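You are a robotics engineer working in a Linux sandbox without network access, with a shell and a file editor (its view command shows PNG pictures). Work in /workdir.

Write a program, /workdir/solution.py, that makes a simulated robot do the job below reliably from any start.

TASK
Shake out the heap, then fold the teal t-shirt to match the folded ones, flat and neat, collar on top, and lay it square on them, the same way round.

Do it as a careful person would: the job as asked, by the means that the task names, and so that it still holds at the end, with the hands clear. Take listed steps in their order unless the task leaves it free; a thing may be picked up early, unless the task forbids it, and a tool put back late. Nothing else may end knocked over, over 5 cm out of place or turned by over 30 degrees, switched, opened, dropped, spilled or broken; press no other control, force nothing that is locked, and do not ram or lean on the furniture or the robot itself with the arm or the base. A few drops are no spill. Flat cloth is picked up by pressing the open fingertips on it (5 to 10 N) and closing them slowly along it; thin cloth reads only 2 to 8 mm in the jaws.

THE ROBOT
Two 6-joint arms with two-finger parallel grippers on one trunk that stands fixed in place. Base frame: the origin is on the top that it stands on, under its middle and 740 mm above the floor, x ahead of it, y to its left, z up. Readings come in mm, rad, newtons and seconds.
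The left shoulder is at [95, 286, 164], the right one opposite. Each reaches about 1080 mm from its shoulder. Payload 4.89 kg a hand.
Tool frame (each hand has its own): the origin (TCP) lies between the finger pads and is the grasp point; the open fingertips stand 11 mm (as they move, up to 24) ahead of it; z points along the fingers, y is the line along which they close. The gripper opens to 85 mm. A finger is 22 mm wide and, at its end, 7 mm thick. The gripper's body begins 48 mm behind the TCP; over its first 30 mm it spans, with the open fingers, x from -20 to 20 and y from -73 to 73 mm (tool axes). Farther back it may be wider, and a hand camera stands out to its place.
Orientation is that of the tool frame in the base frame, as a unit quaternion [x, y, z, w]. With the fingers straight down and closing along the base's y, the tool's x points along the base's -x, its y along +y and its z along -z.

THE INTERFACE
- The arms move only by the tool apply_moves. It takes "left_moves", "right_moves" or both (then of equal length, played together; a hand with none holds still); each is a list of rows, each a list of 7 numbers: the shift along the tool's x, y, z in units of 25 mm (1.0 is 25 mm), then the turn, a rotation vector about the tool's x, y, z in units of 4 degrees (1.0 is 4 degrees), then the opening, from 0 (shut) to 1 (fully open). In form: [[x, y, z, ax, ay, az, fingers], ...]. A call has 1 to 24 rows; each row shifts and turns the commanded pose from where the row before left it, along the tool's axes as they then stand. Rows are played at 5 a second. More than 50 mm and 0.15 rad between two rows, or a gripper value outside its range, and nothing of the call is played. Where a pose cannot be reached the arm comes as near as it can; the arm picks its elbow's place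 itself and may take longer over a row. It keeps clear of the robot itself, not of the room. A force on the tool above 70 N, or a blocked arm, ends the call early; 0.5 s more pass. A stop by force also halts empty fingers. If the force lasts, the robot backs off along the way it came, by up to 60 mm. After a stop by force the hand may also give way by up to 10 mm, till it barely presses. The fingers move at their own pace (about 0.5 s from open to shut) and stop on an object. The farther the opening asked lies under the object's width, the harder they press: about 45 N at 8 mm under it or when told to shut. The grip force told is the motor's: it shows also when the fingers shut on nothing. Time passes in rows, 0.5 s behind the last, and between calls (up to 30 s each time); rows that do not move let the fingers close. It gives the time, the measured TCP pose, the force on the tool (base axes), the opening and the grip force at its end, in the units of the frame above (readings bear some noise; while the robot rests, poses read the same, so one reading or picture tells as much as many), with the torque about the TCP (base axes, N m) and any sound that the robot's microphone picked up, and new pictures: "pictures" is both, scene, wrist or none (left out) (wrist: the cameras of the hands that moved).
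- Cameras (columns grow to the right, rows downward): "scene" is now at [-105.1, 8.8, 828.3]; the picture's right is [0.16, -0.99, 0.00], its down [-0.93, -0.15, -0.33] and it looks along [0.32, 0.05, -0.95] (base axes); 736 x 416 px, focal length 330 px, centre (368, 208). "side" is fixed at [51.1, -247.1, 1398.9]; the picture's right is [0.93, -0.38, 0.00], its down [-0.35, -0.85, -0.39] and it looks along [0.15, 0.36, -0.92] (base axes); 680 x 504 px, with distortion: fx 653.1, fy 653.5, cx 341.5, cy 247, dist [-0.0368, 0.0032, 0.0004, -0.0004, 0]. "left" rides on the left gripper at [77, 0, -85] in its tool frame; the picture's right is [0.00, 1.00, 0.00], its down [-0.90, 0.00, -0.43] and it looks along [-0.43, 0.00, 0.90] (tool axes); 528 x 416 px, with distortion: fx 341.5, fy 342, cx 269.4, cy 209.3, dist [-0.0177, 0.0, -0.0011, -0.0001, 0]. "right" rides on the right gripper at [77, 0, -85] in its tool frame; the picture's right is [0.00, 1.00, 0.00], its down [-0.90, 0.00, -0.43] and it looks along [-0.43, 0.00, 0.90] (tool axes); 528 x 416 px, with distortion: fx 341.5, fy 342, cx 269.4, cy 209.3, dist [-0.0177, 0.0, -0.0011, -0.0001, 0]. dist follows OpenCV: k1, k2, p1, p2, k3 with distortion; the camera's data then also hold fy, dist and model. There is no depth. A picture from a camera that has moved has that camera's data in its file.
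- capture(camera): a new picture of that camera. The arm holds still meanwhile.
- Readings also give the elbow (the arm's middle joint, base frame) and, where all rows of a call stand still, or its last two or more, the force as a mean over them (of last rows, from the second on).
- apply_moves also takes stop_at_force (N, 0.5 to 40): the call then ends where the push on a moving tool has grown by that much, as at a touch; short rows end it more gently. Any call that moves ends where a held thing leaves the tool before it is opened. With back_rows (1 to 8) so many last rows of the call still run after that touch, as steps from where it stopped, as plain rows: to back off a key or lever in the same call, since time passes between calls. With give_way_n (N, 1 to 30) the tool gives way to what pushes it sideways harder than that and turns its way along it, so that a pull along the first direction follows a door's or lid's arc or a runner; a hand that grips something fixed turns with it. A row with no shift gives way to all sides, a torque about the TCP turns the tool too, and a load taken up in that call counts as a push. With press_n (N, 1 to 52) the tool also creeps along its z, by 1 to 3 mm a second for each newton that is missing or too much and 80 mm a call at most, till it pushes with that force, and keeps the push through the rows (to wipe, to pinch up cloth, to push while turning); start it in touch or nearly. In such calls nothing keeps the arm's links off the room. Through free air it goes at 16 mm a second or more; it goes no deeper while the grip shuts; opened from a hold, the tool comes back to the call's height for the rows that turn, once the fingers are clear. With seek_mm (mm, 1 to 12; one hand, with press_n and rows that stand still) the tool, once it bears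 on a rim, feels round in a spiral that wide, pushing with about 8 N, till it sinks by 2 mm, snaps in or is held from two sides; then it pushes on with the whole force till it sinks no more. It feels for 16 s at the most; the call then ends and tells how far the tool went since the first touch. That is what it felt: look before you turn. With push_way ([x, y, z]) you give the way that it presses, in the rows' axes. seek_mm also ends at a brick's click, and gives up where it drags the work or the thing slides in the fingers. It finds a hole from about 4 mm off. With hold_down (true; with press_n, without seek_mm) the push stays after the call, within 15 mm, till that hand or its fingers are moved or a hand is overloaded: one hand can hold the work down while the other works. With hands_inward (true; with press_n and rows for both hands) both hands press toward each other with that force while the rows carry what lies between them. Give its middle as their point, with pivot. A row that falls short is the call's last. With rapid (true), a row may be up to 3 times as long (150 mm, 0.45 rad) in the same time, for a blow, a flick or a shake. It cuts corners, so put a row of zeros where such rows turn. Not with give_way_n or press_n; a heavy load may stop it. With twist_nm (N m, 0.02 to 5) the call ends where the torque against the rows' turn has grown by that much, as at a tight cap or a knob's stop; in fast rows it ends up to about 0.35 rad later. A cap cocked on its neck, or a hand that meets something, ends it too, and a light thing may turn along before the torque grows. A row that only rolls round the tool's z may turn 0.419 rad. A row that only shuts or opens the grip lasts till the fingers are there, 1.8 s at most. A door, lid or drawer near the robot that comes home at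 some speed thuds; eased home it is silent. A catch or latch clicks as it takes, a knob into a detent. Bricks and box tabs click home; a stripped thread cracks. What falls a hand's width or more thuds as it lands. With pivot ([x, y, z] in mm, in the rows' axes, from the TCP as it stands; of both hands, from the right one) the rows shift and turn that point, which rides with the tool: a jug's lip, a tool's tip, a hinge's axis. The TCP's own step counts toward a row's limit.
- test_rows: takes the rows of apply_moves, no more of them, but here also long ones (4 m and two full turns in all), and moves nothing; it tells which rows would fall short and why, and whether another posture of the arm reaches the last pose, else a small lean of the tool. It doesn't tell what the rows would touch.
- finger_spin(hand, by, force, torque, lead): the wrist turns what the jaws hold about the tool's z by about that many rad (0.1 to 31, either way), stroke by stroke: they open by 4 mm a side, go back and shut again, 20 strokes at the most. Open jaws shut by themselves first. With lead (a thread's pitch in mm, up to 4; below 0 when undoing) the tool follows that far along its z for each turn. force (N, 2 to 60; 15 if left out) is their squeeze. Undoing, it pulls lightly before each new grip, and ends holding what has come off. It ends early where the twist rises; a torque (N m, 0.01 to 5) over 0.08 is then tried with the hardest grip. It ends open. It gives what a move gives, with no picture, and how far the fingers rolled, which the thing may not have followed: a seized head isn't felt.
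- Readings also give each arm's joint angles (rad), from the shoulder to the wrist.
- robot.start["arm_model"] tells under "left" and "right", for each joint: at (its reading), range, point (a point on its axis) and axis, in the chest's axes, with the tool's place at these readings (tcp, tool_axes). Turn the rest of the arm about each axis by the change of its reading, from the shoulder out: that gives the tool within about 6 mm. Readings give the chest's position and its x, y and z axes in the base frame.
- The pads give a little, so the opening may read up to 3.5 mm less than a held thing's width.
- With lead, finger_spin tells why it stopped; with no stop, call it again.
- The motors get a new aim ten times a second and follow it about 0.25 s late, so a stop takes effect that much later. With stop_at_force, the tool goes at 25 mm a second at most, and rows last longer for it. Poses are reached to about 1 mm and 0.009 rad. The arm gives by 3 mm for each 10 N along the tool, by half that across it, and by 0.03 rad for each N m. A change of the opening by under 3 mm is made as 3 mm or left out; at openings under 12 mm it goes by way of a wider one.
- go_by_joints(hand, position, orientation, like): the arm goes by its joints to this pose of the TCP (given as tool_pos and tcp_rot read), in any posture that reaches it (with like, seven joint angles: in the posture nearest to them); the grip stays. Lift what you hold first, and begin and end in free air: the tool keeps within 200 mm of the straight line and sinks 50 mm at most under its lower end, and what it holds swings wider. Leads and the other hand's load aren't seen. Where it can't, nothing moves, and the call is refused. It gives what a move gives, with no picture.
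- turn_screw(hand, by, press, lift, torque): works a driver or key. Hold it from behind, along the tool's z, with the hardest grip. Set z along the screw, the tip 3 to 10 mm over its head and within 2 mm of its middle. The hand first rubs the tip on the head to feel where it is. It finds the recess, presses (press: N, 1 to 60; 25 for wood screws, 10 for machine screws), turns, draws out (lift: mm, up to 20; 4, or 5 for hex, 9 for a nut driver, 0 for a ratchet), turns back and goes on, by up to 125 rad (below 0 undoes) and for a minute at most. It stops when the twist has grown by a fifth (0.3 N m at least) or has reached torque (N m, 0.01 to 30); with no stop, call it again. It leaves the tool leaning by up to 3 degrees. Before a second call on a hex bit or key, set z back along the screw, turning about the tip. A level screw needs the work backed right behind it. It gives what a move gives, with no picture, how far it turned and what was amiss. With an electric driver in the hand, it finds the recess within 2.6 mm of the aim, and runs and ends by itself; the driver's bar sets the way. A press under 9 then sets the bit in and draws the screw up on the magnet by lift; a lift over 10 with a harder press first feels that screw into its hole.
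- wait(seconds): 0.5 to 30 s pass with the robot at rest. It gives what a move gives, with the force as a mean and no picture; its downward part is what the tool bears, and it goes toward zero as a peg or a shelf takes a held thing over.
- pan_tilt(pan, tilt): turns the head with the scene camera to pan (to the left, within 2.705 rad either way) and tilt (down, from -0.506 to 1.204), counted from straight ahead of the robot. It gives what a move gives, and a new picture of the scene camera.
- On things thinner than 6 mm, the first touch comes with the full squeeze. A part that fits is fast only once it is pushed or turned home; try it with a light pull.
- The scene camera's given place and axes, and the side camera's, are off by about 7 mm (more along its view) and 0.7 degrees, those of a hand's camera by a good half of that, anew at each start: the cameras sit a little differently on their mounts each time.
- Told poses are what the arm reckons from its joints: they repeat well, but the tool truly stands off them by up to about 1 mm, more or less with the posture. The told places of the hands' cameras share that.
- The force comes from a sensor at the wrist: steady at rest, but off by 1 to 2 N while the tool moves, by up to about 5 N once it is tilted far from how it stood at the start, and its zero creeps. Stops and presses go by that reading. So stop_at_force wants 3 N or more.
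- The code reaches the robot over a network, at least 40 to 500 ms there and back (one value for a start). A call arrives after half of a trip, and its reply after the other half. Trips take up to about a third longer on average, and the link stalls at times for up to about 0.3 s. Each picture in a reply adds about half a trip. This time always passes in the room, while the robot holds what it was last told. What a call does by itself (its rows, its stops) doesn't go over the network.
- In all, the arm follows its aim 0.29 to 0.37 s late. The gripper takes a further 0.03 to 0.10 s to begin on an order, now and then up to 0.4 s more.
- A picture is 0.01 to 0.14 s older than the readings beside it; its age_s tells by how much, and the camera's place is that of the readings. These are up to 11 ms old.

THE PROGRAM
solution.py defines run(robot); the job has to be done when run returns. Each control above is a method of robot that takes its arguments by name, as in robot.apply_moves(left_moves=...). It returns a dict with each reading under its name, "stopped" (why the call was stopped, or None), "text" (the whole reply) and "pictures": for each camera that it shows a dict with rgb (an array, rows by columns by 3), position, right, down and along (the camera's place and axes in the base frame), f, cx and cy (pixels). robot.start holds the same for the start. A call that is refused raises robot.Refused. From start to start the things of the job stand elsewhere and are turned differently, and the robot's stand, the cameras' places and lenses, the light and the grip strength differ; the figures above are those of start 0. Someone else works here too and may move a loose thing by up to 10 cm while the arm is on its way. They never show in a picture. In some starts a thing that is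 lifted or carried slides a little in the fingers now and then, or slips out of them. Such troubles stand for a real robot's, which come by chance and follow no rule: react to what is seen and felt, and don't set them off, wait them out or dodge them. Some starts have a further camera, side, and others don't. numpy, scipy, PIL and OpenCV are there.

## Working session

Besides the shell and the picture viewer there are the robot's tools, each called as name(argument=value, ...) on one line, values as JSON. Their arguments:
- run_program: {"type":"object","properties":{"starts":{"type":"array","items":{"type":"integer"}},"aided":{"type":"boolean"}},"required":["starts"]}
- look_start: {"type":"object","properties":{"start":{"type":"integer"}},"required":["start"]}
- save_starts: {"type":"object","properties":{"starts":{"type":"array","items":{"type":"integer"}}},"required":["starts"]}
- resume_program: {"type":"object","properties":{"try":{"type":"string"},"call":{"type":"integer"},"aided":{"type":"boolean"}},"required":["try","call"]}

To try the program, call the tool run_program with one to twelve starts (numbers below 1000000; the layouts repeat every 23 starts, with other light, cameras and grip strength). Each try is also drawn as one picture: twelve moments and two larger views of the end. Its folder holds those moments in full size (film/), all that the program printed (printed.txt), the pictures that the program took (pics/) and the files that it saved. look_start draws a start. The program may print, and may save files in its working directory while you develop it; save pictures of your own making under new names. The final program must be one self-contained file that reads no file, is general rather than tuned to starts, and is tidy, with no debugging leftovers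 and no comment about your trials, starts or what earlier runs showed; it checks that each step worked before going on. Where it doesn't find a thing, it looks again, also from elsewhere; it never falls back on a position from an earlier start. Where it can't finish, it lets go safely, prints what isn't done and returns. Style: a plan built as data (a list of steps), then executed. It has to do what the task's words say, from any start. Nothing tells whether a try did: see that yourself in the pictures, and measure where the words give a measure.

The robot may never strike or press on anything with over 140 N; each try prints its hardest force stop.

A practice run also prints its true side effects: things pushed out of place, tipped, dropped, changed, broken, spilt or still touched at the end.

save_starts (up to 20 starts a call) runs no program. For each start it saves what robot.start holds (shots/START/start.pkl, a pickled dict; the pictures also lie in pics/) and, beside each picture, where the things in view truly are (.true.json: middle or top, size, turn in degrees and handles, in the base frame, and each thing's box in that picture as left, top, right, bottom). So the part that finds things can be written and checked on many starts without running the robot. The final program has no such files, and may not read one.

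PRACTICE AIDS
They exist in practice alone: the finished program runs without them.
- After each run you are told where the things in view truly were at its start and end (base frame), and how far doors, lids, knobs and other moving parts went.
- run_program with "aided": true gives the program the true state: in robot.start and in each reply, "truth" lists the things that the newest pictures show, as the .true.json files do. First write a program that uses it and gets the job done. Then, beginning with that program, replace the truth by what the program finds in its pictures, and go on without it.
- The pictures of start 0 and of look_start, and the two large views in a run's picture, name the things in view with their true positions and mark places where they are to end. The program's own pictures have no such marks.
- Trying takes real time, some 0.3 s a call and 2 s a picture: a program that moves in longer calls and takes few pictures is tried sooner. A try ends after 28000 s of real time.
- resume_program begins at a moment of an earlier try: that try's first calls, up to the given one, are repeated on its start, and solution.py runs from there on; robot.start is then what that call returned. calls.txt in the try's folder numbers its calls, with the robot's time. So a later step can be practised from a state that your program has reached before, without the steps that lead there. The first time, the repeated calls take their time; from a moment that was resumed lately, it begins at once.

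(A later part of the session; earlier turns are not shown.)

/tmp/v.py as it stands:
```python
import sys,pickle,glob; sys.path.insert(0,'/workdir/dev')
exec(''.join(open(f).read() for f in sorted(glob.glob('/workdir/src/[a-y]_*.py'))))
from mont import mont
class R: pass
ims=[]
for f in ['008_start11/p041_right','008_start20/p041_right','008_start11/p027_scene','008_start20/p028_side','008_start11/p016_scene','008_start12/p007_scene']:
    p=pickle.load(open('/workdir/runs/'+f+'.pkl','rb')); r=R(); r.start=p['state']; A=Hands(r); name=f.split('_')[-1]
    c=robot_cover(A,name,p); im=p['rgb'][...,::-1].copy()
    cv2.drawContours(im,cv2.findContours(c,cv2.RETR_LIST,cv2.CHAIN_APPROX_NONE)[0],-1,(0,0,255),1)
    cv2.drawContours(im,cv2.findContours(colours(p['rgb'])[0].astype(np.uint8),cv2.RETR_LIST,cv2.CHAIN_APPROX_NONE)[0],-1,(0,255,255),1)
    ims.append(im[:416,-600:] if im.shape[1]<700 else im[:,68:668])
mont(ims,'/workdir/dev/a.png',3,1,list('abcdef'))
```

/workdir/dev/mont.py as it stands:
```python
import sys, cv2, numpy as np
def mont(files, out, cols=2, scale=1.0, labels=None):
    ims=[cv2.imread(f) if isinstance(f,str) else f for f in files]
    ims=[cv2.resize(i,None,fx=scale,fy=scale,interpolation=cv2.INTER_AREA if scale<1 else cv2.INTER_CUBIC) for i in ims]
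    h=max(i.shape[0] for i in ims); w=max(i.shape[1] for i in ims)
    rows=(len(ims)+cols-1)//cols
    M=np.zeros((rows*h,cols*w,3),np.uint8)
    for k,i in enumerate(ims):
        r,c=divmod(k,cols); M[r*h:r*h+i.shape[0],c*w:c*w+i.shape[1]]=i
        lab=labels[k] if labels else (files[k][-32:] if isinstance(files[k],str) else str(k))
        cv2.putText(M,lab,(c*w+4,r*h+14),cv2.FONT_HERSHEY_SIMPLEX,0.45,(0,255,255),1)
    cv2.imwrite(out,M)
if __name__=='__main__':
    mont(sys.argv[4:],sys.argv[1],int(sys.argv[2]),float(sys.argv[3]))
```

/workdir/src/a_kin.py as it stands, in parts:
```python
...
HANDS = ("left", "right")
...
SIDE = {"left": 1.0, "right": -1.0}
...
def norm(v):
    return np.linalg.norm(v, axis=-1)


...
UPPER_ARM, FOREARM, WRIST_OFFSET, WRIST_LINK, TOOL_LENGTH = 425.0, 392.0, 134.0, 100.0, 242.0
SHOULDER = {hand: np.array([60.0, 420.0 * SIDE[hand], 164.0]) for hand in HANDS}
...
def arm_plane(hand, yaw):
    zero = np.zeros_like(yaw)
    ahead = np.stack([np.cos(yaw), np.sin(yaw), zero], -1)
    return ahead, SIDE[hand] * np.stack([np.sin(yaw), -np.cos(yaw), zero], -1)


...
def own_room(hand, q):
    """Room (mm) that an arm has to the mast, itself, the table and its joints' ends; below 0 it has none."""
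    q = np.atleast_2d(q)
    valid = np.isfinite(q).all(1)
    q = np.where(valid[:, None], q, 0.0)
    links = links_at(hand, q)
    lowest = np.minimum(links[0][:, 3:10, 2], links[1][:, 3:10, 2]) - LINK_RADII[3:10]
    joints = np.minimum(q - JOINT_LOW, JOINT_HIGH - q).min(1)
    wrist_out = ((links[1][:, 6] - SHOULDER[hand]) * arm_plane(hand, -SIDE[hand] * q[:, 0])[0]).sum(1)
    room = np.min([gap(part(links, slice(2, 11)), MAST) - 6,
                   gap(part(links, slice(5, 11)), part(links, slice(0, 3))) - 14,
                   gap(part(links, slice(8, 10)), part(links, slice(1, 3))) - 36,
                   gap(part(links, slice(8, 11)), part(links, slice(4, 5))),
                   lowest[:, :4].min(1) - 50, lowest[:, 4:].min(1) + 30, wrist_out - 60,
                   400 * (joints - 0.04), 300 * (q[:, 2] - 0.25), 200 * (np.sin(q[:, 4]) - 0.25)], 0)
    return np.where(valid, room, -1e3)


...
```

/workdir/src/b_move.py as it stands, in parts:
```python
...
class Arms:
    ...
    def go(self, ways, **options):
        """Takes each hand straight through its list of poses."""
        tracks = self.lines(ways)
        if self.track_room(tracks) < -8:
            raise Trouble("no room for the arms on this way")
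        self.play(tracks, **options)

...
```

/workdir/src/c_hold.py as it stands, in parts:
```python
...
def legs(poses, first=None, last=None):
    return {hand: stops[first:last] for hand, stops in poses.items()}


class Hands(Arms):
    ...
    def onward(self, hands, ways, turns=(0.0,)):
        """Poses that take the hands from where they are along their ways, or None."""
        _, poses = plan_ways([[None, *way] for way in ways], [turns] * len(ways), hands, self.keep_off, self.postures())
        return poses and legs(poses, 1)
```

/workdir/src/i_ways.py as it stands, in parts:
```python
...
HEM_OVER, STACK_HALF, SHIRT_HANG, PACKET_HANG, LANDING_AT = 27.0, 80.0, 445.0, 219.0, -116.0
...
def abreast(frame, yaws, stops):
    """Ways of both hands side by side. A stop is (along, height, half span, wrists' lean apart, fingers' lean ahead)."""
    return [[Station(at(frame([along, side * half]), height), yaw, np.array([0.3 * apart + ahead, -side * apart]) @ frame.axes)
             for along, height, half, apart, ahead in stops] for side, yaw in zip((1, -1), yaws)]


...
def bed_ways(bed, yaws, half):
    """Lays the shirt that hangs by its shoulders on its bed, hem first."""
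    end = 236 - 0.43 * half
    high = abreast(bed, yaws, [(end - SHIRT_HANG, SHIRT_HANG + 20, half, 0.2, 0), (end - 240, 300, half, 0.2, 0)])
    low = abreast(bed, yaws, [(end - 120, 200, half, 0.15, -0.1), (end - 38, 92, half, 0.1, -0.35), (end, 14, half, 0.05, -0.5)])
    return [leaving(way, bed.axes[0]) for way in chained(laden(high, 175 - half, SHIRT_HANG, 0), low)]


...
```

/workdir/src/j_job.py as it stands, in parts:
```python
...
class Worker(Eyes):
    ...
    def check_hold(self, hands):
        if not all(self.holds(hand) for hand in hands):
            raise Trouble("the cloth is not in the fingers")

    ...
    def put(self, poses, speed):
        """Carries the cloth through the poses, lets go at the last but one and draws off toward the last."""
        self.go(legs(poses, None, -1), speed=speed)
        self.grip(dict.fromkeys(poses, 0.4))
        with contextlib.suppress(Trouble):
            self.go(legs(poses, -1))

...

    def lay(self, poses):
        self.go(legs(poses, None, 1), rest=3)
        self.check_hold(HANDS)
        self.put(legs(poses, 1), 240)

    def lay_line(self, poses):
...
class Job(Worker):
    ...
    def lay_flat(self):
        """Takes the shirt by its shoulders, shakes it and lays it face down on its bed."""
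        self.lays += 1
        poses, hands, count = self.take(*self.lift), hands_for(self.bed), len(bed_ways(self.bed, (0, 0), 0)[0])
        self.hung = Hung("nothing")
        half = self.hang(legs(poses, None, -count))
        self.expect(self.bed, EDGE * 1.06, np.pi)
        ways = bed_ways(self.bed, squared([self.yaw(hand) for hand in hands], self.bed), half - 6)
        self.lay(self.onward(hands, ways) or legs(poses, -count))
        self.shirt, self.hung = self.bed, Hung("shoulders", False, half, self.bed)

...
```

```bash
cd /workdir; sed -n 285,350p src/j_job.py; cat src/e_shape.py src/g_site.py src/h_cloth.py
```

```text
    def lift_heap(self):
        """Takes the top layer near the shirt's middle, feeling down for it step by step, and shakes the shirt out from there."""
        base, self.on_pile = PILE_TOP * self.on_pile, False
        if base:
            spots = self.site.pile(self.dice.uniform(-50, 50, (12, 2)))
        else:
            depth, middle = np.minimum(self.see().depth, self.site.free - 20), GRID[self.see().cloth].mean(0)
            spots = GRID[depth >= min(45.0, 0.7 * depth.max())]
            spots = [spots[np.argmin(norm(spots - middle - self.dice.normal(size=2) * scatter))] for scatter in range(15, 75, 5)]
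        plans = (self.site.plan([trail_way(self.trail, pinch_at(spot, 0.0, base + 34))], [TURNS_ROUND])[1] for spot in spots)
        poses = next((poses for poses in plans if poses), None)
        self.approach(poses)
        hand, = poses
        for drop in (12, 11, 0):
            self.grip({hand: 0.0})
            if self.holds(hand):
                break
            self.shift({hand: -max(drop, 1) * UP}, opening={hand: PINCH_OPENING / 85})
        else:
            if base:
                raise Trouble("the shirt is not on the pile")
            self.squeeze(poses)
        self.lay_line(legs(poses, 1))

    def hang_by_tip(self):
        """Shakes the shirt out from the tip that hung lowest, so that it lies with two opposite corners at its ends."""
        sight = self.see()
        for tip in sight.tips(sight.line @ heading(self.lowest), 5):
            pinch = pinch_at(sight.grip_at(tip), sight.yaw_at(tip))
            turns = self.site.pinch_turns(pinch.tip[:2], pinch.yaw, TURNS_ROUND)
            poses = turns and self.site.plan([trail_way(self.trail, pinch)], [turns])[1]
            if poses:
                self.hung, self.guesses, self.lays = Hung("one tip"), 0, 0
                return self.lay_line(self.pinch(poses))
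        raise Spoilt("no tip of the shirt can be taken")

    def far_peak(self, sight):
        """The index of the point of the outline that lies farthest ahead in the middle of where the shirt was laid."""
        along, across = self.hung.frame.local(sight.line).T
        return int(np.argmax(along - 2 * abs(across)))

    def neck_in(self, sight):
        """The index of the neck on the outline, or None where the shoulders do not show."""
        printed, due = find_print(sight.view, sight.cloth), self.hung.by == "hem" or self.hung.frame is self.bed
        neck, misfit = find_neck(sight.line, printed(HALF_EDGE[0]) if printed else sight.line[self.far_peak(sight)] if due else None)
        width = np.ptp(sight.line @ unit(np.subtract(*sight.line[sight.sides(neck, 110)])))
        return neck if (misfit < 3.2 if due else misfit < 2.4 and area(sight.cloth) > 8e4 and width > 330) else None

    def shoulder_takes(self, sight, neck, arcs, order=1):
        """Takes on both sides of the neck; with order 1 the wearer's left one comes first."""
        for arc in () if neck is None else arcs:
            spots = sight.sides(neck, order * arc, sight.face_up())
            yaws = [sight.yaw_at(spot) for spot in spots]
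            grips = sight.line[spots] + 8 * np.array([perp(heading(yaw)) for yaw in yaws])
            turns = [self.site.pinch_turns(grip, yaw, EDGE_TURNS) for grip, yaw in zip(grips, yaws)]
            if all(turns):
                yield Take(grips, yaws, turns, None)

    def wide_takes(self, sight, neck):
        """Takes at the sleeves on both sides of the neck, each with how the shirt will then lie."""
        for arc, order in itertools.product(WIDE_ARCS, (1, -1)):
            for take in self.shoulder_takes(sight, neck, [arc], order):
                yield Hung("shoulders", order > 0), take

    def hem_takes(self, sight):
        """Takes at the hem's corners, if it shows: first the one that will leave the shirt with the right face up for its bed."""


# ---------------------------------------------------------------- the shirt's shape

# Half of the flat shirt's edge as (along, across) in mm, from the back of the neck to the hem.
HALF_EDGE = np.array([[218, 0], [222, 30], [234, 52], [214, 100], [194, 147], [174, 190], [122, 262],
                      [42, 213], [48, 173], [-100, 172], [-240, 171], [-240, 0]], float)
EDGE = np.vstack([HALF_EDGE, HALF_EDGE[-2:0:-1] * [1, -1]])


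class Frame:
    """A place and a direction on the table; its points are (along, across)."""

    def __init__(self, origin, angle):
        self.origin, self.angle = np.asarray(origin, float)[:2], float(angle)
        self.axes = np.array([heading(angle), perp(heading(angle))])

    def __call__(self, points):
        return self.origin + np.asarray(points, float) @ self.axes

    def local(self, points):
        return (np.asarray(points, float)[..., :2] - self.origin) @ self.axes.T


def fit_edge(depth, model, frame, scale=8.0):
    """The frame near the given one that puts the model's points on a mask's edge, and their misses."""
    def misses(guess):
        return sample(depth, Frame(guess[:2], guess[2] / 200)(model))

    best = optimize.least_squares(misses, [*frame.origin, 200 * frame.angle], loss="cauchy", f_scale=scale,
                                  diff_step=None, x_scale=10.0, max_nfev=40)
    return Frame(best.x[:2], best.x[2] / 200), best.fun


def fit_box(line, frame):
    """The rectangle that an outline follows, as its frame and half sizes, and how far each point lies outside it."""
    def misses(guess):
        return (abs(Frame(guess[:2], guess[2] / 200).local(line)) - guess[3:]).max(1)

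    low, high = np.percentile(frame.local(line), [8, 92], axis=0)
    best = optimize.least_squares(misses, [*frame((low + high) / 2), 200 * frame.angle, *(high - low) / 2], loss="soft_l1", f_scale=4.0)
    return Frame(best.x[:2], best.x[2] / 200), best.x[3:], best.fun


# ---------------------------------------------------------------- the table and the pile

PILE_HALF, PILE_TOP = np.array([122.0, 107.0]), 50.0
BOARD_HALF = np.array([150.0, 128.0])
PRINT_AT, COLLAR_AT = 35.0, -105.0
CORNERS = np.array([[1, 1], [-1, 1], [-1, -1], [1, -1]], float)


def rim(half, step=40.0):
    return resampled(CORNERS[[0, 1, 2, 3, 0]] * half, step)[:-1]


def solid(view):
    """Cloth with its print, without specks."""
    return grown(grown(ndimage.binary_fill_holes(grown(view.teal | view.purple, 4)), -8), 4)


def find_table(view):
    """Signed distance to the edge of the wooden top that the robot stands on."""
    near = view.wood & (norm(GRID) < 330)
    if area(near) < 2e4:
        raise Trouble("the table is not seen")
    ratios = np.diff(np.log(cv2.GaussianBlur(view.rgb.astype(np.float32), (0, 0), 1.5) + 6), axis=-1)
    like = grown(grown(view.seen & (norm(ratios - np.median(ratios[near], axis=0)) < 0.13), -5), 5)
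    top = max(blobs(like | grown(solid(view), 20)), key=lambda blob: area(blob & near))
    return depth_in(filled(cv2.boxPoints(cv2.minAreaRect(GRID[top & like].astype(np.float32)))))


def find_pile(view):
    """The frame of the pile, its first axis from the collar to the fold, or None."""
    cloth, best = solid(view), (0.7, None)
    inside = np.vstack([rim(PILE_HALF - 18), rim(PILE_HALF / 2)])
    inner, outer = cloth + 0.6 * ~view.seen, (view.seen & ~cloth) + 0.6 * ~view.seen
    for mark in blobs(grown(grown(view.purple, 5), -5)):
        for angle in np.radians(np.arange(0, 360, 4)) if area(mark) > 1500 else ():
            frame = Frame(GRID[mark].mean(0) - PRINT_AT * heading(angle), angle)
            score = sample(inner, frame(inside)).mean() * sample(outer, frame(rim(PILE_HALF + 24))).mean()
            if score > best[0]:
                best = (score, frame)
    return best[1]


def hull(mask):
    return filled(cv2.convexHull(GRID[mask].astype(np.float32))[:, 0])


def measure_pile(view):
    """The pile's frame from a close view, or None."""
    rough = find_pile(view)
    if rough is None:
        return None
    cloth = blobs(solid(view) & filled(rough(CORNERS * (PILE_HALF + 20))))[0]
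    frame, misses = fit_edge(depth_in(hull(cloth)), rim(PILE_HALF - 3, 8.0), rough)
    return frame if np.median(np.abs(misses)) < 8 else None


POSTS = np.array([[0, 0], [40, 0], SHOULDER["left"][:2], SHOULDER["right"][:2]])
POST_RADII = np.array([42.0, 30.0, 70.0, 70.0])


class Site:
    """The table with what stands on it, as distances from each of its points."""

    def __init__(self, table, pile):
        self.table, self.pile = table, pile
        self.posts = (norm(GRID[:, :, None] - POSTS) - POST_RADII).min(-1)
        self.board = -depth_in(filled(pile(CORNERS * BOARD_HALF)))
        self.free = np.min([table, self.posts, self.board], 0)
        self.pile_box = np.array([at(corner, z) for corner in pile(CORNERS * (PILE_HALF + 9)) for z in (8, PILE_TOP)])
        rods = [[at(pile([end, across]), 15) for across in (-70, 0, 70)] for end in (-85, 85)]
        self.pile_rods = (np.array(rods[0]), np.array(rods[1]), np.full(3, 42.0))

    def bears(self, origin):
        """Whether the board could stand at another origin."""
        edge = Frame(origin, self.pile.angle)(rim(BOARD_HALF, 25))
        return sample(self.table, edge).min() > -25 and sample(self.posts, edge).min() > min(20, sample(self.posts, self.pile(rim(BOARD_HALF, 25))).min() - 8)

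    def pinch_turns(self, point, yaw, turns=(0.0,)):
        """Those turns of a pinch with which both fingers come down on the free table."""
        return [turn for turn in turns if sample(self.free, point + np.outer([-25, 25], perp(heading(yaw + turn)))).min() > 8]

    def plan(self, ways, turns=None, hands=None, idle=PARKED):
        return plan_ways(ways, turns, hands, self.pile_rods, idle)


# ---------------------------------------------------------------- reading the shirt

# The print as (along, across) from the gem's middle, which lies GEM_AT up from the shirt's middle.
GEM = np.array([[37, 33], [6, 52], [-52, 0], [6, -52], [37, -33]], float)
LETTERS = np.stack(np.meshgrid([-72.0, -68.0, -64.0], np.arange(-68.0, 69.0, 4)), -1).reshape(-1, 2)
GEM_AT = 89.0


def find_print(view, cloth):
    """The shirt's frame as its print tells it, or None where no whole gem shows."""
    ink = grown(cloth, -3) & view.seen & ~view.teal
    gems = [blob for blob in blobs(grown(grown(ink, -8), 8)) if area(blob & view.purple) > 1500]
    if not gems or not 3500 < area(gems[0]) < 9000:
        return None
    middle, depth, letters = GRID[gems[0]].mean(0), depth_in(gems[0]), ink & ~grown(gems[0], 4)
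    edge = resampled(np.vstack([GEM, GEM[:1]]), 5)
    frames = [Frame(middle, angle) for angle in np.radians(np.arange(0, 360, 3))]
    best = min(frames, key=lambda frame: np.abs(sample(depth, frame(edge))).mean() - 8 * sample(letters, frame(LETTERS)).mean())
    return Frame(best([-GEM_AT, 0]), best.angle)


def bends(line, reach=24.0):
    """How sharply an outline turns at each of its points; corners that stand out count above 0."""
    step = int(reach / CELL)
    ahead, behind = (np.roll(line, -step, 0) - line) @ [1, 1j], (line - np.roll(line, step, 0)) @ [1, 1j]
    return np.angle(ahead / behind)


def stretches(line, arcs):
    """For each point of an outline, the points that far along it, as complex numbers about their middle."""
    around = (line @ [1, 1j])[(np.arange(len(line))[:, None] + (arcs / CELL).astype(int)) % len(line)]
    return around - around.mean(1, keepdims=True)


def laid_over(around, half, arcs):
    """How far each stretch of an outline lies off a symmetric piece of edge that is turned to fit it."""
    half = resampled(np.asarray(half, float), 1.0)[abs(arcs)]
    model = half[:, 0] + 1j * np.sign(arcs) * half[:, 1]
    model -= model.mean()
    turn = around @ model.conj()
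    return around * (turn / abs(turn)).conj()[:, None] - model


def find_neck(line, expected=None):
    """The index of the neck's middle on an outline, and how far (mm) the outline there is from a collar's and shoulders'."""
    arcs, misfit = np.arange(-126, 127, 6), np.inf
    around, weights = stretches(line, arcs), np.where(abs(arcs) < 80, 2.0, 1.0)
    weights = np.sqrt(weights / weights.sum())
    hinges = np.c_[arcs ** 0, arcs, np.maximum(0, arcs - 55), np.maximum(0, -arcs - 55)] * weights[:, None]
    for dip, width in itertools.product((0.7, 1.1), (0.9, 1.0, 1.1)):
        half = HALF_EDGE[:7] * [1, width]
        half[:2, 0] = half[2, 0] + dip * (half[:2, 0] - half[2, 0])
        off = laid_over(around, half, arcs).real
        detail = off * weights - (off * weights) @ hinges @ np.linalg.pinv(hinges)
        misfit = np.minimum(misfit, norm(detail) + 0.3 * np.sqrt((off ** 2).mean(1)))
    if expected is not None:
        misfit = misfit - 1.0 + np.maximum(0, norm(line - expected) - 30) / 15
    return int(np.argmin(misfit)), float(misfit.min())


def find_hem(line, facing):
    """How far (mm) an outline is from a hem between two square corners, the index of its middle, and its half length.

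    A hem that faces the given way is the likelier one."""
    found, likely = [], 3 * unit(np.roll(line, -50, 0) - np.roll(line, 50, 0)) @ perp(heading(facing))
    for half in (146, 154, 162, 170):
        arcs = np.arange(-half - 80, half + 81, 6)
        misfit = np.sqrt((abs(laid_over(stretches(line, arcs), [[0, 0], [0, half], [-90, half]], arcs)) ** 2).mean(1)) - likely
        found.append((float(misfit.min()), int(np.argmin(misfit)), half))
    return min(found)


def creases(view, mask):
    """The share of a mask's inside that lies in the shade of folds and wrinkles."""
    light = np.log(view.rgb[..., 1] + 6.0)
    shade = cv2.GaussianBlur(light, (0, 0), 6.0) - cv2.GaussianBlur(light, (0, 0), 1.2)
    inside = grown(mask & view.teal, -14)
    return area(inside & (shade > 0.09)) / max(area(inside), 1.0)
```

```bash
cd /workdir; cat /tmp/q57.py; echo ------; cat /tmp/q58.py; echo -----; cat dev/mk.sh; cat dev/v.py
```

```text
# offline feasibility of the main takes on every layout
exec(open('/workdir/dev/lib.py').read())
import time,os
def moved(s,src,dst):
    pts=src(dst.local(GRID)); v=View.__new__(View)
    for k in('teal','purple','wood','seen'): setattr(v,k,sample(getattr(s.view,k),pts)>.5)
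    v.rgb=s.view.rgb
    return Sight(v,sample(s.cloth,pts)>.5)
want={'neckD':['023_139#54','023_143#184','023_148#76'],'neckU':['023_147#195','023_152#166','023_141#185'],'hem':['023_139#241','023_148#60'],'flat':['023_140#89']}
ST={k:(s,d) for k,s,d in states('|'.join(x+'$' for v in want.values() for x in v))}
for n in map(int,sys.argv[1:]):
    f=f'/tmp/places{n}.pkl'; v,table,pile=site_of(n); j=Job.__new__(Job); j.site=Site(table,pile); t=time.time()
    if os.path.exists(f): P=pickle.load(open(f,'rb'))
    else:
        site=next((site for site in roomy_sites(j.site)[:4] if j.choose_places(site)),None)
        if site is None: print(n,'NO PLACE'); continue
        P=[(x.origin,x.angle) for x in(site.pile,j.lane,j.bed,j.trail)]; pickle.dump(P,open(f,'wb'))
    aside,j.lane,j.bed,j.trail=[Frame(*x) for x in P]; j.site=Site(table,aside); j.lowest=j.lane.angle; j.lays=0; j.arcs=LAY_ARCS; rev=bool(reversal(j.bed))
    out='%2d aside %s lane %s %d bed %s %d t%d |'%(n,pile.local(aside.origin).round(),j.lane.origin,np.degrees(j.lane.angle),j.bed.origin,np.degrees(j.bed.angle),time.time()-t)
    def first(takes,frame,ways):
        for i,take in enumerate(takes):
            r=plan_lift(j.site,take,frame,ways)
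            if r: return str(i)+('L' if r[0] else '')
            if i>4: break
        return 'X'
    out+=' lay'
    for k in want['neckU' if rev else 'neckD']:
        s,d=ST[k]; s=moved(s,d['lane'],j.lane); j.hung=Hung('hem',None,170,j.lane,None); nk=find_neck(s.line,s.line[j.far_peak(s)])[0]
        out+=' '+first(j.shoulder_takes(s,nk,LAY_ARCS),j.bed,shoulder_ways)
    s,d=ST[want['neckD' if rev else 'neckU'][0]]; s=moved(s,d['lane'],j.lane); nk=find_neck(s.line,s.line[j.far_peak(s)])[0]
    out+=' wide '+first((t for _,t in j.wide_takes(s,nk)),j.lane,lane_ways)+' hem'
    for k in want['hem']:
        s,d=ST[k]; s=moved(s,d['lane'],j.lane)
        for up in(True,False):
            j.hung=Hung('shoulders',up,250,j.lane,None); out+=' '+first((t for _,t in j.hem_takes(s)),j.lane,lane_ways)
    v=View.__new__(View); m=filled(j.bed(EDGE)); v.teal=m; v.wood=~m; v.purple=m&False; v.seen=m|True; s=Sight(v,m); nk=int(np.argmin(norm(s.line-j.bed(HALF_EDGE[0]))))
    out+=' retake '+first(j.shoulder_takes(s,nk,LAY_ARCS),j.bed,shoulder_ways)+' '+first(j.shoulder_takes(s,nk,NARROW_ARCS),j.bed,shoulder_ways)
    j.lowest=j.bed.angle+np.pi; j.hung=Hung('shoulders',False,170,j.bed,None); out+=' bedhem '+first((t for _,t in j.hem_takes(s)),j.lane,lane_ways)+' bedwide '+first((t for _,t in j.wide_takes(s,nk)),j.lane,lane_ways)
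    j.shirt=j.bed; out+=' folds'
    for side in(-1,1):
        found=j.loose_grips(s,side); pairs=sorted(itertools.product(*map(enumerate,found)),key=lambda pair:sum(r for r,_ in pair)); options=[[g for _,g in p] for p in pairs[:6]]
        out+=' '+next((str(i)+str(g[0].round().astype(int).tolist()) for i,g in enumerate(options) if j.site.plan(*side_ways(j.bed,side,g))[1]),'X')
    print(out,flush=True)
------
exec(open('/workdir/dev/lib.py').read())
n=int(sys.argv[1]); v,table,pile=site_of(n); aside,lane,bed,trail=[Frame(*x) for x in pickle.load(open(f'/tmp/places{n}.pkl','rb'))]; site=Site(table,aside)
for half in (140,150,160,170,185):
    grips=lane(both_sides([165,half])); yaws=[lane.angle+np.pi/2+.5,lane.angle+np.pi/2-.5]
    start=hold_of(grips,130,yaws); sq=squared(yaws,start.frame); ways=chained([[pinch_at(g,y)] for g,y in zip(grips,yaws)],shoulder_ways(bed,start.half,start,sq+wrap(bed.angle-start.frame.angle)))
    print(half,'prefix',[round(site.plan([w[:k] for w in ways],[EDGE_TURNS]*2,HANDS)[0],1) for k in range(2,len(ways[0])+1)])
    print('   pairs',[round(site.plan([w[k:k+2] for w in ways],[EITHER_WAY]*2,HANDS)[0],1) for k in range(len(ways[0])-1)],'single',[round(site.plan([w[k:k+1]*2 for w in ways],[EITHER_WAY]*2,HANDS)[0],1) for k in range(len(ways[0]))])
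    c,p=site.plan(bed_ways(bed,np.full(2,bed.angle+np.pi/2),half),[EITHER_WAY]*2,HANDS); print('   bed only',round(c,1),p and [round(np.degrees(yaw_of(p[h][0][1]))) for h in HANDS])
print([[w[k].tip.round().tolist() for w in ways] for k in range(len(ways[0]))])
-----
#!/bin/bash
cd /workdir; cat src/[a-y]_*.py dev/dbg.py "$@" dev/tail.py > solution.py; python3 -m py_compile solution.py && date
TIME_LIMIT = 600.0
```

```bash
cd /workdir; export OMP_NUM_THREADS=1; ls /tmp/places*.pkl | wc -l; time python3 /tmp/q58.py 5; cat dev/lib.py
```

```text
22
140 prefix [0.0, 0.0, 0.2, 0.4, 100.0, 100.0, 100.0, 100.0, 100.0, 100.0]
   pairs [0.0, 0.0, 0.1, 0.3, 100.0, 0.3, 0.3, 0.0, 0.0, 0.0] single [0.0, 0.0, 0.0, 0.1, 0.3, 0.0, 0.5, 0.0, 0.0, 0.0, 0.0]
   bed only 0.4 [70, 70]
150 prefix [0.0, 0.0, 0.2, 0.4, 100.0, 100.0, 100.0, 100.0, 100.0, 100.0]
   pairs [0.0, 0.0, 0.1, 0.3, 100.0, 0.7, 0.6, 0.0, 0.0, 0.0] single [0.0, 0.0, 0.0, 0.1, 0.3, 0.0, 0.9, 0.0, 0.0, 0.0, 0.0]
   bed only 0.8 [70, 70]
160 prefix [0.0, 0.0, 0.2, 0.4, 100.0, 100.0, 100.0, 100.0, 100.0, 100.0]
   pairs [0.0, 0.0, 0.1, 0.3, 100.0, 0.7, 0.6, 0.0, 0.0, 0.0] single [0.0, 0.0, 0.0, 0.1, 0.3, 0.0, 1.0, 0.0, 0.0, 0.0, 0.0]
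   bed only 0.8 [70, 70]
170 prefix [0.0, 0.0, 0.3, 0.5, 100.0, 100.0, 100.0, 100.0, 100.0, 100.0]
   pairs [0.0, 0.0, 0.3, 0.3, 100.0, 0.7, 0.6, 0.1, 0.0, 0.0] single [0.0, 0.0, 0.0, 0.3, 0.3, 0.0, 1.0, 0.1, 0.0, 0.0, 0.0]
   bed only 0.9 [70, 70]
185 prefix [0.0, 0.0, 0.3, 0.5, 100.0, 100.0, 100.0, 100.0, 100.0, 100.0]
   pairs [0.0, 0.0, 0.3, 0.3, 100.0, 1.8, 0.6, 0.1, 0.0, 0.0] single [0.0, 0.0, 0.0, 0.3, 0.3, 0.0, 1.0, 0.1, 0.0, 0.0, 0.0]
   bed only 100.0 None
[[[482.0, 7.0, 3.0], [356.0, -340.0, 3.0]], [[482.0, 7.0, 130.0], [356.0, -340.0, 130.0]], [[397.0, 9.0, 325.0], [273.0, -331.0, 325.0]], [[311.0, 10.0, 520.0], [190.0, -323.0, 520.0]], [[324.0, 46.0, 520.0], [177.0, -358.0, 520.0]], [[80.0, 103.0, 465.0], [-46.0, -245.0, 465.0]], [[273.0, 32.0, 300.0], [146.0, -315.0, 300.0]], [[386.0, -9.0, 200.0], [259.0, -356.0, 200.0]], [[463.0, -37.0, 92.0], [336.0, -384.0, 92.0]], [[498.0, -50.0, 14.0], [372.0, -397.0, 14.0]], [[522.0, -58.0, 79.0], [395.0, -406.0, 79.0]]]
import glob,sys,pickle,json
sys.path.insert(0,'/workdir/dev')
exec(''.join(open(f).read() for f in sorted(glob.glob('/workdir/src/[a-y]_*.py'))))
PILES = {0: (539.0, 343.0, 25.0), 1: (312.0, 255.0, 102.0), 2: (428.0, 330.0, 32.0), 3: (432.0, 304.0, 36.0), 4: (279.0, 285.0, 88.0), 5: (193.0, 215.0, 87.0), 6: (168.0, -214.0, -101.0), 7: (459.0, 195.0, 27.0), 8: (516.0, 322.0, 38.0), 9: (521.0, 280.0, 58.0), 10: (334.0, 252.0, 72.0), 11: (391.0, 395.0, 98.0), 12: (320.0, 317.0, 77.0), 13: (359.0, 317.0, 79.0), 14: (311.0, 369.0, 66.0), 15: (435.0, 225.0, 52.0), 16: (356.0, 333.0, 96.0), 17: (433.0, 185.0, 43.0), 18: (310.0, 472.0, 111.0), 19: (483.0, 198.0, 49.0), 20: (370.0, 362.0, 115.0), 21: (345.0, 370.0, 66.0), 22: (182.0, -212.0, -98.0)}
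def pile_of(n): x,y,a=PILES[n%23]; return Frame((x,y),np.radians(a-90))
from mont import mont
class _R: pass
def load(f,z=4.0):
    p=pickle.load(open(f,'rb')); r=_R(); r.start=p['state']; return View(p,robot_cover(Hands(r),f.split('_')[-1][:-4],p),z)
def px(P): return np.round((np.asarray(P)[...,:2]-CORNER)[...,::-1]/CELL).astype(np.int32)
def draw(im,P,col=(0,0,255),closed=True): cv2.polylines(im,[px(P)],closed,col,1)
def crop(im,x0,x1,y0,y1):
    (a,b),(c,d)=px([[x0,y0],[x1,y1]]); return im[max(b,0):d,max(a,0):c][::-1,::-1].copy()
def edge(im,m,col): cv2.drawContours(im,cv2.findContours(m.astype(np.uint8),cv2.RETR_LIST,cv2.CHAIN_APPROX_NONE)[0],-1,col,1)
def site_of(n):
    import os
    f=f'/workdir/runs/014_start{n}/p002_scene.pkl'
    if os.path.exists(f): v=load(f,0.)
    else:
        s=pickle.load(open(f'/workdir/shots/{n}/start.pkl','rb')); r=_R(); r.start=s; p=s['pictures']['scene']; v=View(p,robot_cover(Hands(r),'scene',p),0.)
    return v,find_table(v),pile_of(n)
def dataset(pat=''):
    import re
    un=lambda b:np.unpackbits(b)[:GRID.shape[0]*GRID.shape[1]].reshape(GRID.shape[:2])>0
    for key,d in pickle.load(open('/tmp/data.pkl','rb')).items():
        if d is None or not re.search(pat,key): continue
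        v=View.__new__(View); v.__dict__.update(d['view']); v.rgb=cv2.imdecode(v.rgb,1)
        for k in ('teal','purple','wood','seen'): setattr(v,k,un(getattr(v,k)))
        yield key,v,un(d['cloth']),d['truth']
def states(pat=''):
    import re
    un=lambda b:np.unpackbits(b)[:GRID.shape[0]*GRID.shape[1]].reshape(GRID.shape[:2])>0
    for key,d in pickle.load(open('/tmp/states.pkl','rb')).items():
        if not re.search(pat,key): continue
        v=View.__new__(View); v.rgb=cv2.imdecode(d['rgb'],1)
        for k in d['masks']: setattr(v,k,un(d['masks'][k]))
        d=dict(d,**{k:Frame(d[k][:2],d[k][2]) for k in('lane','bed','pile')})
        yield key,Sight(v,un(d['cloth'])),d
def tile(sight,marks,half=300,scale=0.7,frame=None):
    im=sight.view.rgb[...,::-1].copy()
    for P,col,kind in marks:
        if kind=='o': cv2.circle(im,tuple(px(P).tolist()),8,col,2)
        elif kind=='.': cv2.circle(im,tuple(px(P).tolist()),3,col,-1)
        else: cv2.drawMarker(im,tuple(px(P).tolist()),col,cv2.MARKER_CROSS,11,2)
    C=Frame(0*CORNER,frame.angle if frame else 0); L=C.local(sight.line); C=Frame(C((L.min(0)+L.max(0))/2),C.angle)
    a=np.arange(half,-half,-2/scale); c=((C(np.stack(np.meshgrid(a,a,indexing='ij'),-1))-CORNER)/CELL).astype(np.float32)
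    return cv2.remap(im,c[...,1],c[...,0],cv2.INTER_AREA)
def tmarks(T): return [] if T is None else [(P,c,'+') for P,c in zip(T,[(0,0,255),(0,0,255),(0,255,255),(0,255,255),(255,0,255)])]
real	1m11.296s
user	1m10.504s
sys	0m0.256s
```

```bash
cd /workdir; python3 - <<'E'
import re
p='src/i_ways.py'; s=open(p).read()
s=s.replace('''    high = abreast(bed, yaws, [(end - SHIRT_HANG, SHIRT_HANG + 20, half, 0.2, 0), (end - 240, 300, half, 0.2, 0)])
''','''    high = abreast(bed, yaws, [(end - back, height, half, 0.2, 0) for back, height in ((330, 495), (SHIRT_HANG, SHIRT_HANG + 20), (240, 300))])
''')
open(p,'w').write(s)
p='src/j_job.py'; s=open(p).read()
s=s.replace('''    def lay(self, poses):
        self.go(legs(poses, None, 1), rest=3)
        self.check_hold(HANDS)
        self.put(legs(poses, 1), 240)
''','''    def lay(self, poses, above=1):
        """Lets the hanging shirt come to rest after so many poses, and lays it down along the others."""
        self.go(legs(poses, None, above), rest=3)
        self.check_hold(HANDS)
        self.put(legs(poses, above), 240)
''')
s=s.replace("self.lay(self.onward(hands, ways) or legs(poses, -count))","self.lay(self.onward(hands, ways) or legs(poses, -count), 2)")
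open(p,'w').write(s)
E
export OMP_NUM_THREADS=1; (python3 /tmp/q58.py 5 > /tmp/o5.txt &  python3 /tmp/q58.py 0 > /tmp/o0.txt; wait); cat /tmp/o5.txt /tmp/o0.txt
```

```text
140 prefix [0.0, 0.0, 0.2, 0.4, 100.0, 100.0, 100.0, 100.0, 100.0, 100.0, 100.0]
   pairs [0.0, 0.0, 0.1, 0.3, 100.0, 0.2, 0.3, 0.3, 0.0, 0.0, 0.0] single [0.0, 0.0, 0.0, 0.1, 0.3, 0.3, 0.0, 0.5, 0.0, 0.0, 0.0, 0.0]
   bed only 0.7 [70, 70]
150 prefix [0.0, 0.0, 0.2, 0.4, 1.3, 100.0, 100.0, 100.0, 100.0, 100.0, 100.0]
   pairs [0.0, 0.0, 0.1, 0.3, 100.0, 0.5, 0.7, 0.6, 0.0, 0.0, 0.0] single [0.0, 0.0, 0.0, 0.1, 0.3, 0.6, 0.0, 0.9, 0.0, 0.0, 0.0, 0.0]
   bed only 1.3 [70, 70]
160 prefix [0.0, 0.0, 0.2, 0.4, 1.3, 1.5, 2.2, 2.3, 2.4, 2.4, 2.4]
   pairs [0.0, 0.0, 0.1, 0.3, 100.0, 0.5, 0.7, 0.6, 0.0, 0.0, 0.0] single [0.0, 0.0, 0.0, 0.1, 0.3, 0.6, 0.0, 1.0, 0.0, 0.0, 0.0, 0.0]
   bed only 1.3 [70, 70]
170 prefix [0.0, 0.0, 0.3, 0.5, 2.1, 100.0, 100.0, 100.0, 100.0, 100.0, 100.0]
   pairs [0.0, 0.0, 0.3, 0.3, 100.0, 0.5, 0.7, 0.6, 0.1, 0.0, 0.0] single [0.0, 0.0, 0.0, 0.3, 0.3, 0.6, 0.0, 1.0, 0.1, 0.0, 0.0, 0.0]
   bed only 1.4 [70, 70]
185 prefix [0.0, 0.0, 0.3, 0.5, 100.0, 100.0, 100.0, 100.0, 100.0, 100.0, 100.0]
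   pairs [0.0, 0.0, 0.3, 0.3, 100.0, 0.5, 1.8, 0.6, 0.1, 0.0, 0.0] single [0.0, 0.0, 0.0, 0.3, 0.3, 0.6, 0.0, 1.0, 0.1, 0.0, 0.0, 0.0]
   bed only 3.2 [70, -78]
[[[482.0, 7.0, 3.0], [356.0, -340.0, 3.0]], [[482.0, 7.0, 130.0], [356.0, -340.0, 130.0]], [[397.0, 9.0, 325.0], [273.0, -331.0, 325.0]], [[311.0, 10.0, 520.0], [190.0, -323.0, 520.0]], [[324.0, 46.0, 520.0], [177.0, -358.0, 520.0]], [[188.0, 63.0, 495.0], [62.0, -284.0, 495.0]], [[80.0, 103.0, 465.0], [-46.0, -245.0, 465.0]], [[273.0, 32.0, 300.0], [146.0, -315.0, 300.0]], [[386.0, -9.0, 200.0], [259.0, -356.0, 200.0]], [[463.0, -37.0, 92.0], [336.0, -384.0, 92.0]], [[498.0, -50.0, 14.0], [372.0, -397.0, 14.0]], [[522.0, -58.0, 79.0], [395.0, -406.0, 79.0]]]
140 prefix [0.0, 0.0, 0.0, 0.0, 0.0, 0.0, 0.0, 4.3, 4.7, 4.7, 4.7, 4.7, 4.7]
   pairs [0.0, 0.0, 0.0, 0.0, 0.0, 0.0, 0.0, 4.3, 4.3, 0.0, 0.0, 0.0, 0.0] single [0.0, 0.0, 0.0, 0.0, 0.0, 0.0, 0.0, 0.0, 7.5, 0.0, 0.0, 0.0, 0.0, 0.0]
   bed only 4.7 [35, 35]
150 prefix [0.0, 0.0, 0.0, 0.0, 0.0, 0.0, 0.0, 4.9, 5.5, 5.5, 5.5, 5.5, 5.5]
   pairs [0.0, 0.0, 0.0, 0.0, 0.0, 0.0, 0.0, 4.9, 4.9, 0.0, 0.0, 0.0, 0.0] single [0.0, 0.0, 0.0, 0.0, 0.0, 0.0, 0.0, 0.0, 8.7, 0.0, 0.0, 0.0, 0.0, 0.0]
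   bed only 5.5 [35, 35]
160 prefix [0.0, 0.0, 0.0, 0.0, 0.0, 0.0, 0.2, 5.7, 6.4, 6.5, 6.5, 6.5, 6.5]
   pairs [0.0, 0.0, 0.0, 0.0, 0.0, 0.0, 0.2, 5.6, 5.6, 0.2, 0.0, 0.0, 0.0] single [0.0, 0.0, 0.0, 0.0, 0.0, 0.0, 0.0, 0.2, 9.8, 0.0, 0.0, 0.0, 0.0, 0.0]
   bed only 6.4 [35, 35]
170 prefix [0.0, 0.0, 0.0, 0.0, 0.0, 0.0, 0.5, 6.6, 7.3, 7.4, 7.4, 7.4, 7.4]
   pairs [0.0, 0.0, 0.0, 0.0, 0.0, 0.0, 0.4, 6.4, 6.3, 0.2, 0.0, 0.0, 0.0] single [0.0, 0.0, 0.0, 0.0, 0.0, 0.0, 0.0, 0.4, 10.9, 0.0, 0.0, 0.0, 0.0, 0.0]
   bed only 7.2 [-145, 35]
185 prefix [0.0, 0.0, 0.0, 0.0, 0.0, 0.0, 0.9, 8.4, 100.0, 100.0, 100.0, 100.0, 100.0]
   pairs [0.0, 0.0, 0.0, 0.0, 0.0, 0.0, 0.4, 7.8, 7.8, 0.2, 0.0, 0.3, 0.1] single [0.0, 0.0, 0.0, 0.0, 0.0, 0.0, 0.0, 0.6, 12.0, 0.0, 0.0, 0.0, 0.2, 0.0]
   bed only 11.0 [-145, -145]
[[[335.0, 325.0, 3.0], [492.0, -10.0, 3.0]], [[335.0, 325.0, 130.0], [492.0, -10.0, 130.0]], [[360.0, 325.0, 228.0], [392.0, -40.0, 228.0]], [[386.0, 302.0, 325.0], [292.0, -48.0, 325.0]], [[405.0, 259.0, 422.0], [200.0, -35.0, 422.0]], [[410.0, 198.0, 520.0], [120.0, -5.0, 520.0]], [[441.0, 220.0, 520.0], [89.0, -27.0, 520.0]], [[340.0, 312.0, 495.0], [37.0, 100.0, 495.0]], [[274.0, 406.0, 465.0], [-29.0, 194.0, 465.0]], [[392.0, 239.0, 300.0], [89.0, 26.0, 300.0]], [[460.0, 140.0, 200.0], [157.0, -72.0, 200.0]], [[507.0, 73.0, 92.0], [204.0, -139.0, 92.0]], [[529.0, 42.0, 14.0], [226.0, -170.0, 14.0]], [[544.0, 21.0, 79.0], [241.0, -191.0, 79.0]]]
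```

```bash
cd /workdir; python3 - <<'E'
p='src/a_kin.py'; s=open(p).read()
s=s.replace('''    wrist_out = ((links[1][:, 6] - SHOULDER[hand]) * arm_plane(hand, -SIDE[hand] * q[:, 0])[0]).sum(1)
''','''    wrist = (links[1][:, 6] - SHOULDER[hand]) * [1, 1, 0]
    wrist_out = np.copysign(norm(wrist), (wrist * arm_plane(hand, -SIDE[hand] * q[:, 0])[0]).sum(1))
''')
s=s.replace("wrist_out - 60,","wrist_out - WRIST_OFFSET - 12,")
open(p,'w').write(s)
E
export OMP_NUM_THREADS=1; (python3 /tmp/q58.py 5 > /tmp/o5.txt &  python3 /tmp/q58.py 13 > /tmp/o0.txt; wait); cat /tmp/o5.txt /tmp/o0.txt
```

```text
140 prefix [0.0, 0.0, 0.2, 0.6, 1.1, 1.3, 1.9, 2.0, 2.0, 2.0, 2.0]
   pairs [0.0, 0.0, 0.1, 0.4, 0.7, 0.5, 0.6, 0.6, 0.0, 0.0, 0.0] single [0.0, 0.0, 0.0, 0.1, 0.5, 0.6, 0.0, 0.9, 0.0, 0.0, 0.0, 0.0]
   bed only 1.1 [70, 70]
150 prefix [0.0, 0.0, 0.2, 0.6, 1.2, 1.3, 1.9, 2.1, 2.2, 2.2, 2.2]
   pairs [0.0, 0.0, 0.2, 0.4, 0.7, 0.5, 0.7, 0.6, 0.0, 0.0, 0.0] single [0.0, 0.0, 0.0, 0.2, 0.5, 0.6, 0.0, 0.9, 0.0, 0.0, 0.0, 0.0]
   bed only 1.3 [70, 70]
160 prefix [0.0, 0.0, 0.3, 0.6, 1.2, 1.3, 1.9, 2.1, 2.2, 2.2, 2.2]
   pairs [0.0, 0.0, 0.3, 0.4, 0.7, 0.5, 0.7, 0.6, 0.0, 0.0, 0.0] single [0.0, 0.0, 0.0, 0.3, 0.5, 0.6, 0.0, 1.0, 0.0, 0.0, 0.0, 0.0]
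   bed only 1.3 [70, 70]
170 prefix [0.0, 0.0, 0.3, 0.6, 1.2, 1.3, 1.9, 2.2, 2.2, 2.3, 2.3]
   pairs [0.0, 0.0, 0.3, 0.4, 0.7, 0.5, 0.7, 0.6, 0.1, 0.0, 0.0] single [0.0, 0.0, 0.0, 0.3, 0.5, 0.6, 0.0, 1.0, 0.1, 0.0, 0.0, 0.0]
   bed only 1.4 [70, 70]
185 prefix [0.0, 0.0, 0.3, 0.6, 1.3, 1.4, 2.1, 100.0, 100.0, 100.0, 100.0]
   pairs [0.0, 0.0, 0.3, 0.4, 0.7, 0.5, 0.9, 1.0, 0.1, 0.0, 0.0] single [0.0, 0.0, 0.0, 0.3, 0.5, 0.6, 0.0, 1.1, 0.1, 0.0, 0.0, 0.0]
   bed only 3.5 [70, -78]
[[[482.0, 7.0, 3.0], [356.0, -340.0, 3.0]], [[482.0, 7.0, 130.0], [356.0, -340.0, 130.0]], [[397.0, 9.0, 325.0], [273.0, -331.0, 325.0]], [[311.0, 10.0, 520.0], [190.0, -323.0, 520.0]], [[324.0, 46.0, 520.0], [177.0, -358.0, 520.0]], [[188.0, 63.0, 495.0], [62.0, -284.0, 495.0]], [[80.0, 103.0, 465.0], [-46.0, -245.0, 465.0]], [[273.0, 32.0, 300.0], [146.0, -315.0, 300.0]], [[386.0, -9.0, 200.0], [259.0, -356.0, 200.0]], [[463.0, -37.0, 92.0], [336.0, -384.0, 92.0]], [[498.0, -50.0, 14.0], [372.0, -397.0, 14.0]], [[522.0, -58.0, 79.0], [395.0, -406.0, 79.0]]]
140 prefix [0.0, 0.0, 0.2, 0.6, 1.1, 1.2, 1.7, 1.8, 1.8, 1.8, 1.8]
   pairs [0.0, 0.0, 0.1, 0.5, 0.7, 0.4, 0.5, 0.5, 0.0, 0.0, 0.0] single [0.0, 0.0, 0.0, 0.1, 0.5, 0.6, 0.0, 0.8, 0.0, 0.0, 0.0, 0.0]
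   bed only 0.9 [70, 70]
150 prefix [0.0, 0.0, 0.2, 0.7, 1.2, 1.3, 1.9, 2.1, 2.2, 2.2, 2.2]
   pairs [0.0, 0.0, 0.2, 0.5, 0.7, 0.5, 0.7, 0.6, 0.0, 0.0, 0.0] single [0.0, 0.0, 0.0, 0.3, 0.5, 0.6, 0.0, 0.9, 0.0, 0.0, 0.0, 0.0]
   bed only 1.3 [70, 70]
160 prefix [0.0, 0.0, 0.3, 0.7, 1.2, 1.3, 1.9, 2.1, 2.2, 2.2, 2.2]
   pairs [0.0, 0.0, 0.3, 0.5, 0.7, 0.5, 0.7, 0.6, 0.0, 0.0, 0.0] single [0.0, 0.0, 0.0, 0.3, 0.5, 0.6, 0.0, 1.0, 0.0, 0.0, 0.0, 0.0]
   bed only 1.3 [70, 70]
170 prefix [0.0, 0.0, 0.3, 0.7, 1.2, 1.3, 1.9, 2.2, 2.2, 2.3, 2.3]
   pairs [0.0, 0.0, 0.3, 0.5, 0.7, 0.5, 0.7, 0.6, 0.1, 0.0, 0.0] single [0.0, 0.0, 0.0, 0.3, 0.5, 0.6, 0.0, 1.0, 0.1, 0.0, 0.0, 0.0]
   bed only 1.4 [70, 70]
185 prefix [0.0, 0.0, 0.3, 0.7, 1.3, 1.4, 2.0, 100.0, 100.0, 100.0, 100.0]
   pairs [0.0, 0.0, 0.3, 0.5, 0.7, 0.5, 0.8, 0.9, 0.1, 0.0, 0.0] single [0.0, 0.0, 0.0, 0.3, 0.5, 0.6, 0.0, 1.0, 0.1, 0.0, 0.0, 0.0]
   bed only 3.4 [70, -78]
[[[465.0, 104.0, 3.0], [400.0, -261.0, 3.0]], [[465.0, 104.0, 130.0], [400.0, -261.0, 130.0]], [[385.0, 60.0, 325.0], [292.0, -289.0, 325.0]], [[305.0, 16.0, 520.0], [184.0, -317.0, 520.0]], [[318.0, 52.0, 520.0], [171.0, -352.0, 520.0]], [[182.0, 69.0, 495.0], [56.0, -278.0, 495.0]], [[74.0, 109.0, 465.0], [-52.0, -239.0, 465.0]], [[267.0, 38.0, 300.0], [140.0, -309.0, 300.0]], [[380.0, -3.0, 200.0], [253.0, -350.0, 200.0]], [[457.0, -31.0, 92.0], [330.0, -378.0, 92.0]], [[492.0, -44.0, 14.0], [366.0, -391.0, 14.0]], [[516.0, -52.0, 79.0], [389.0, -400.0, 79.0]]]
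```

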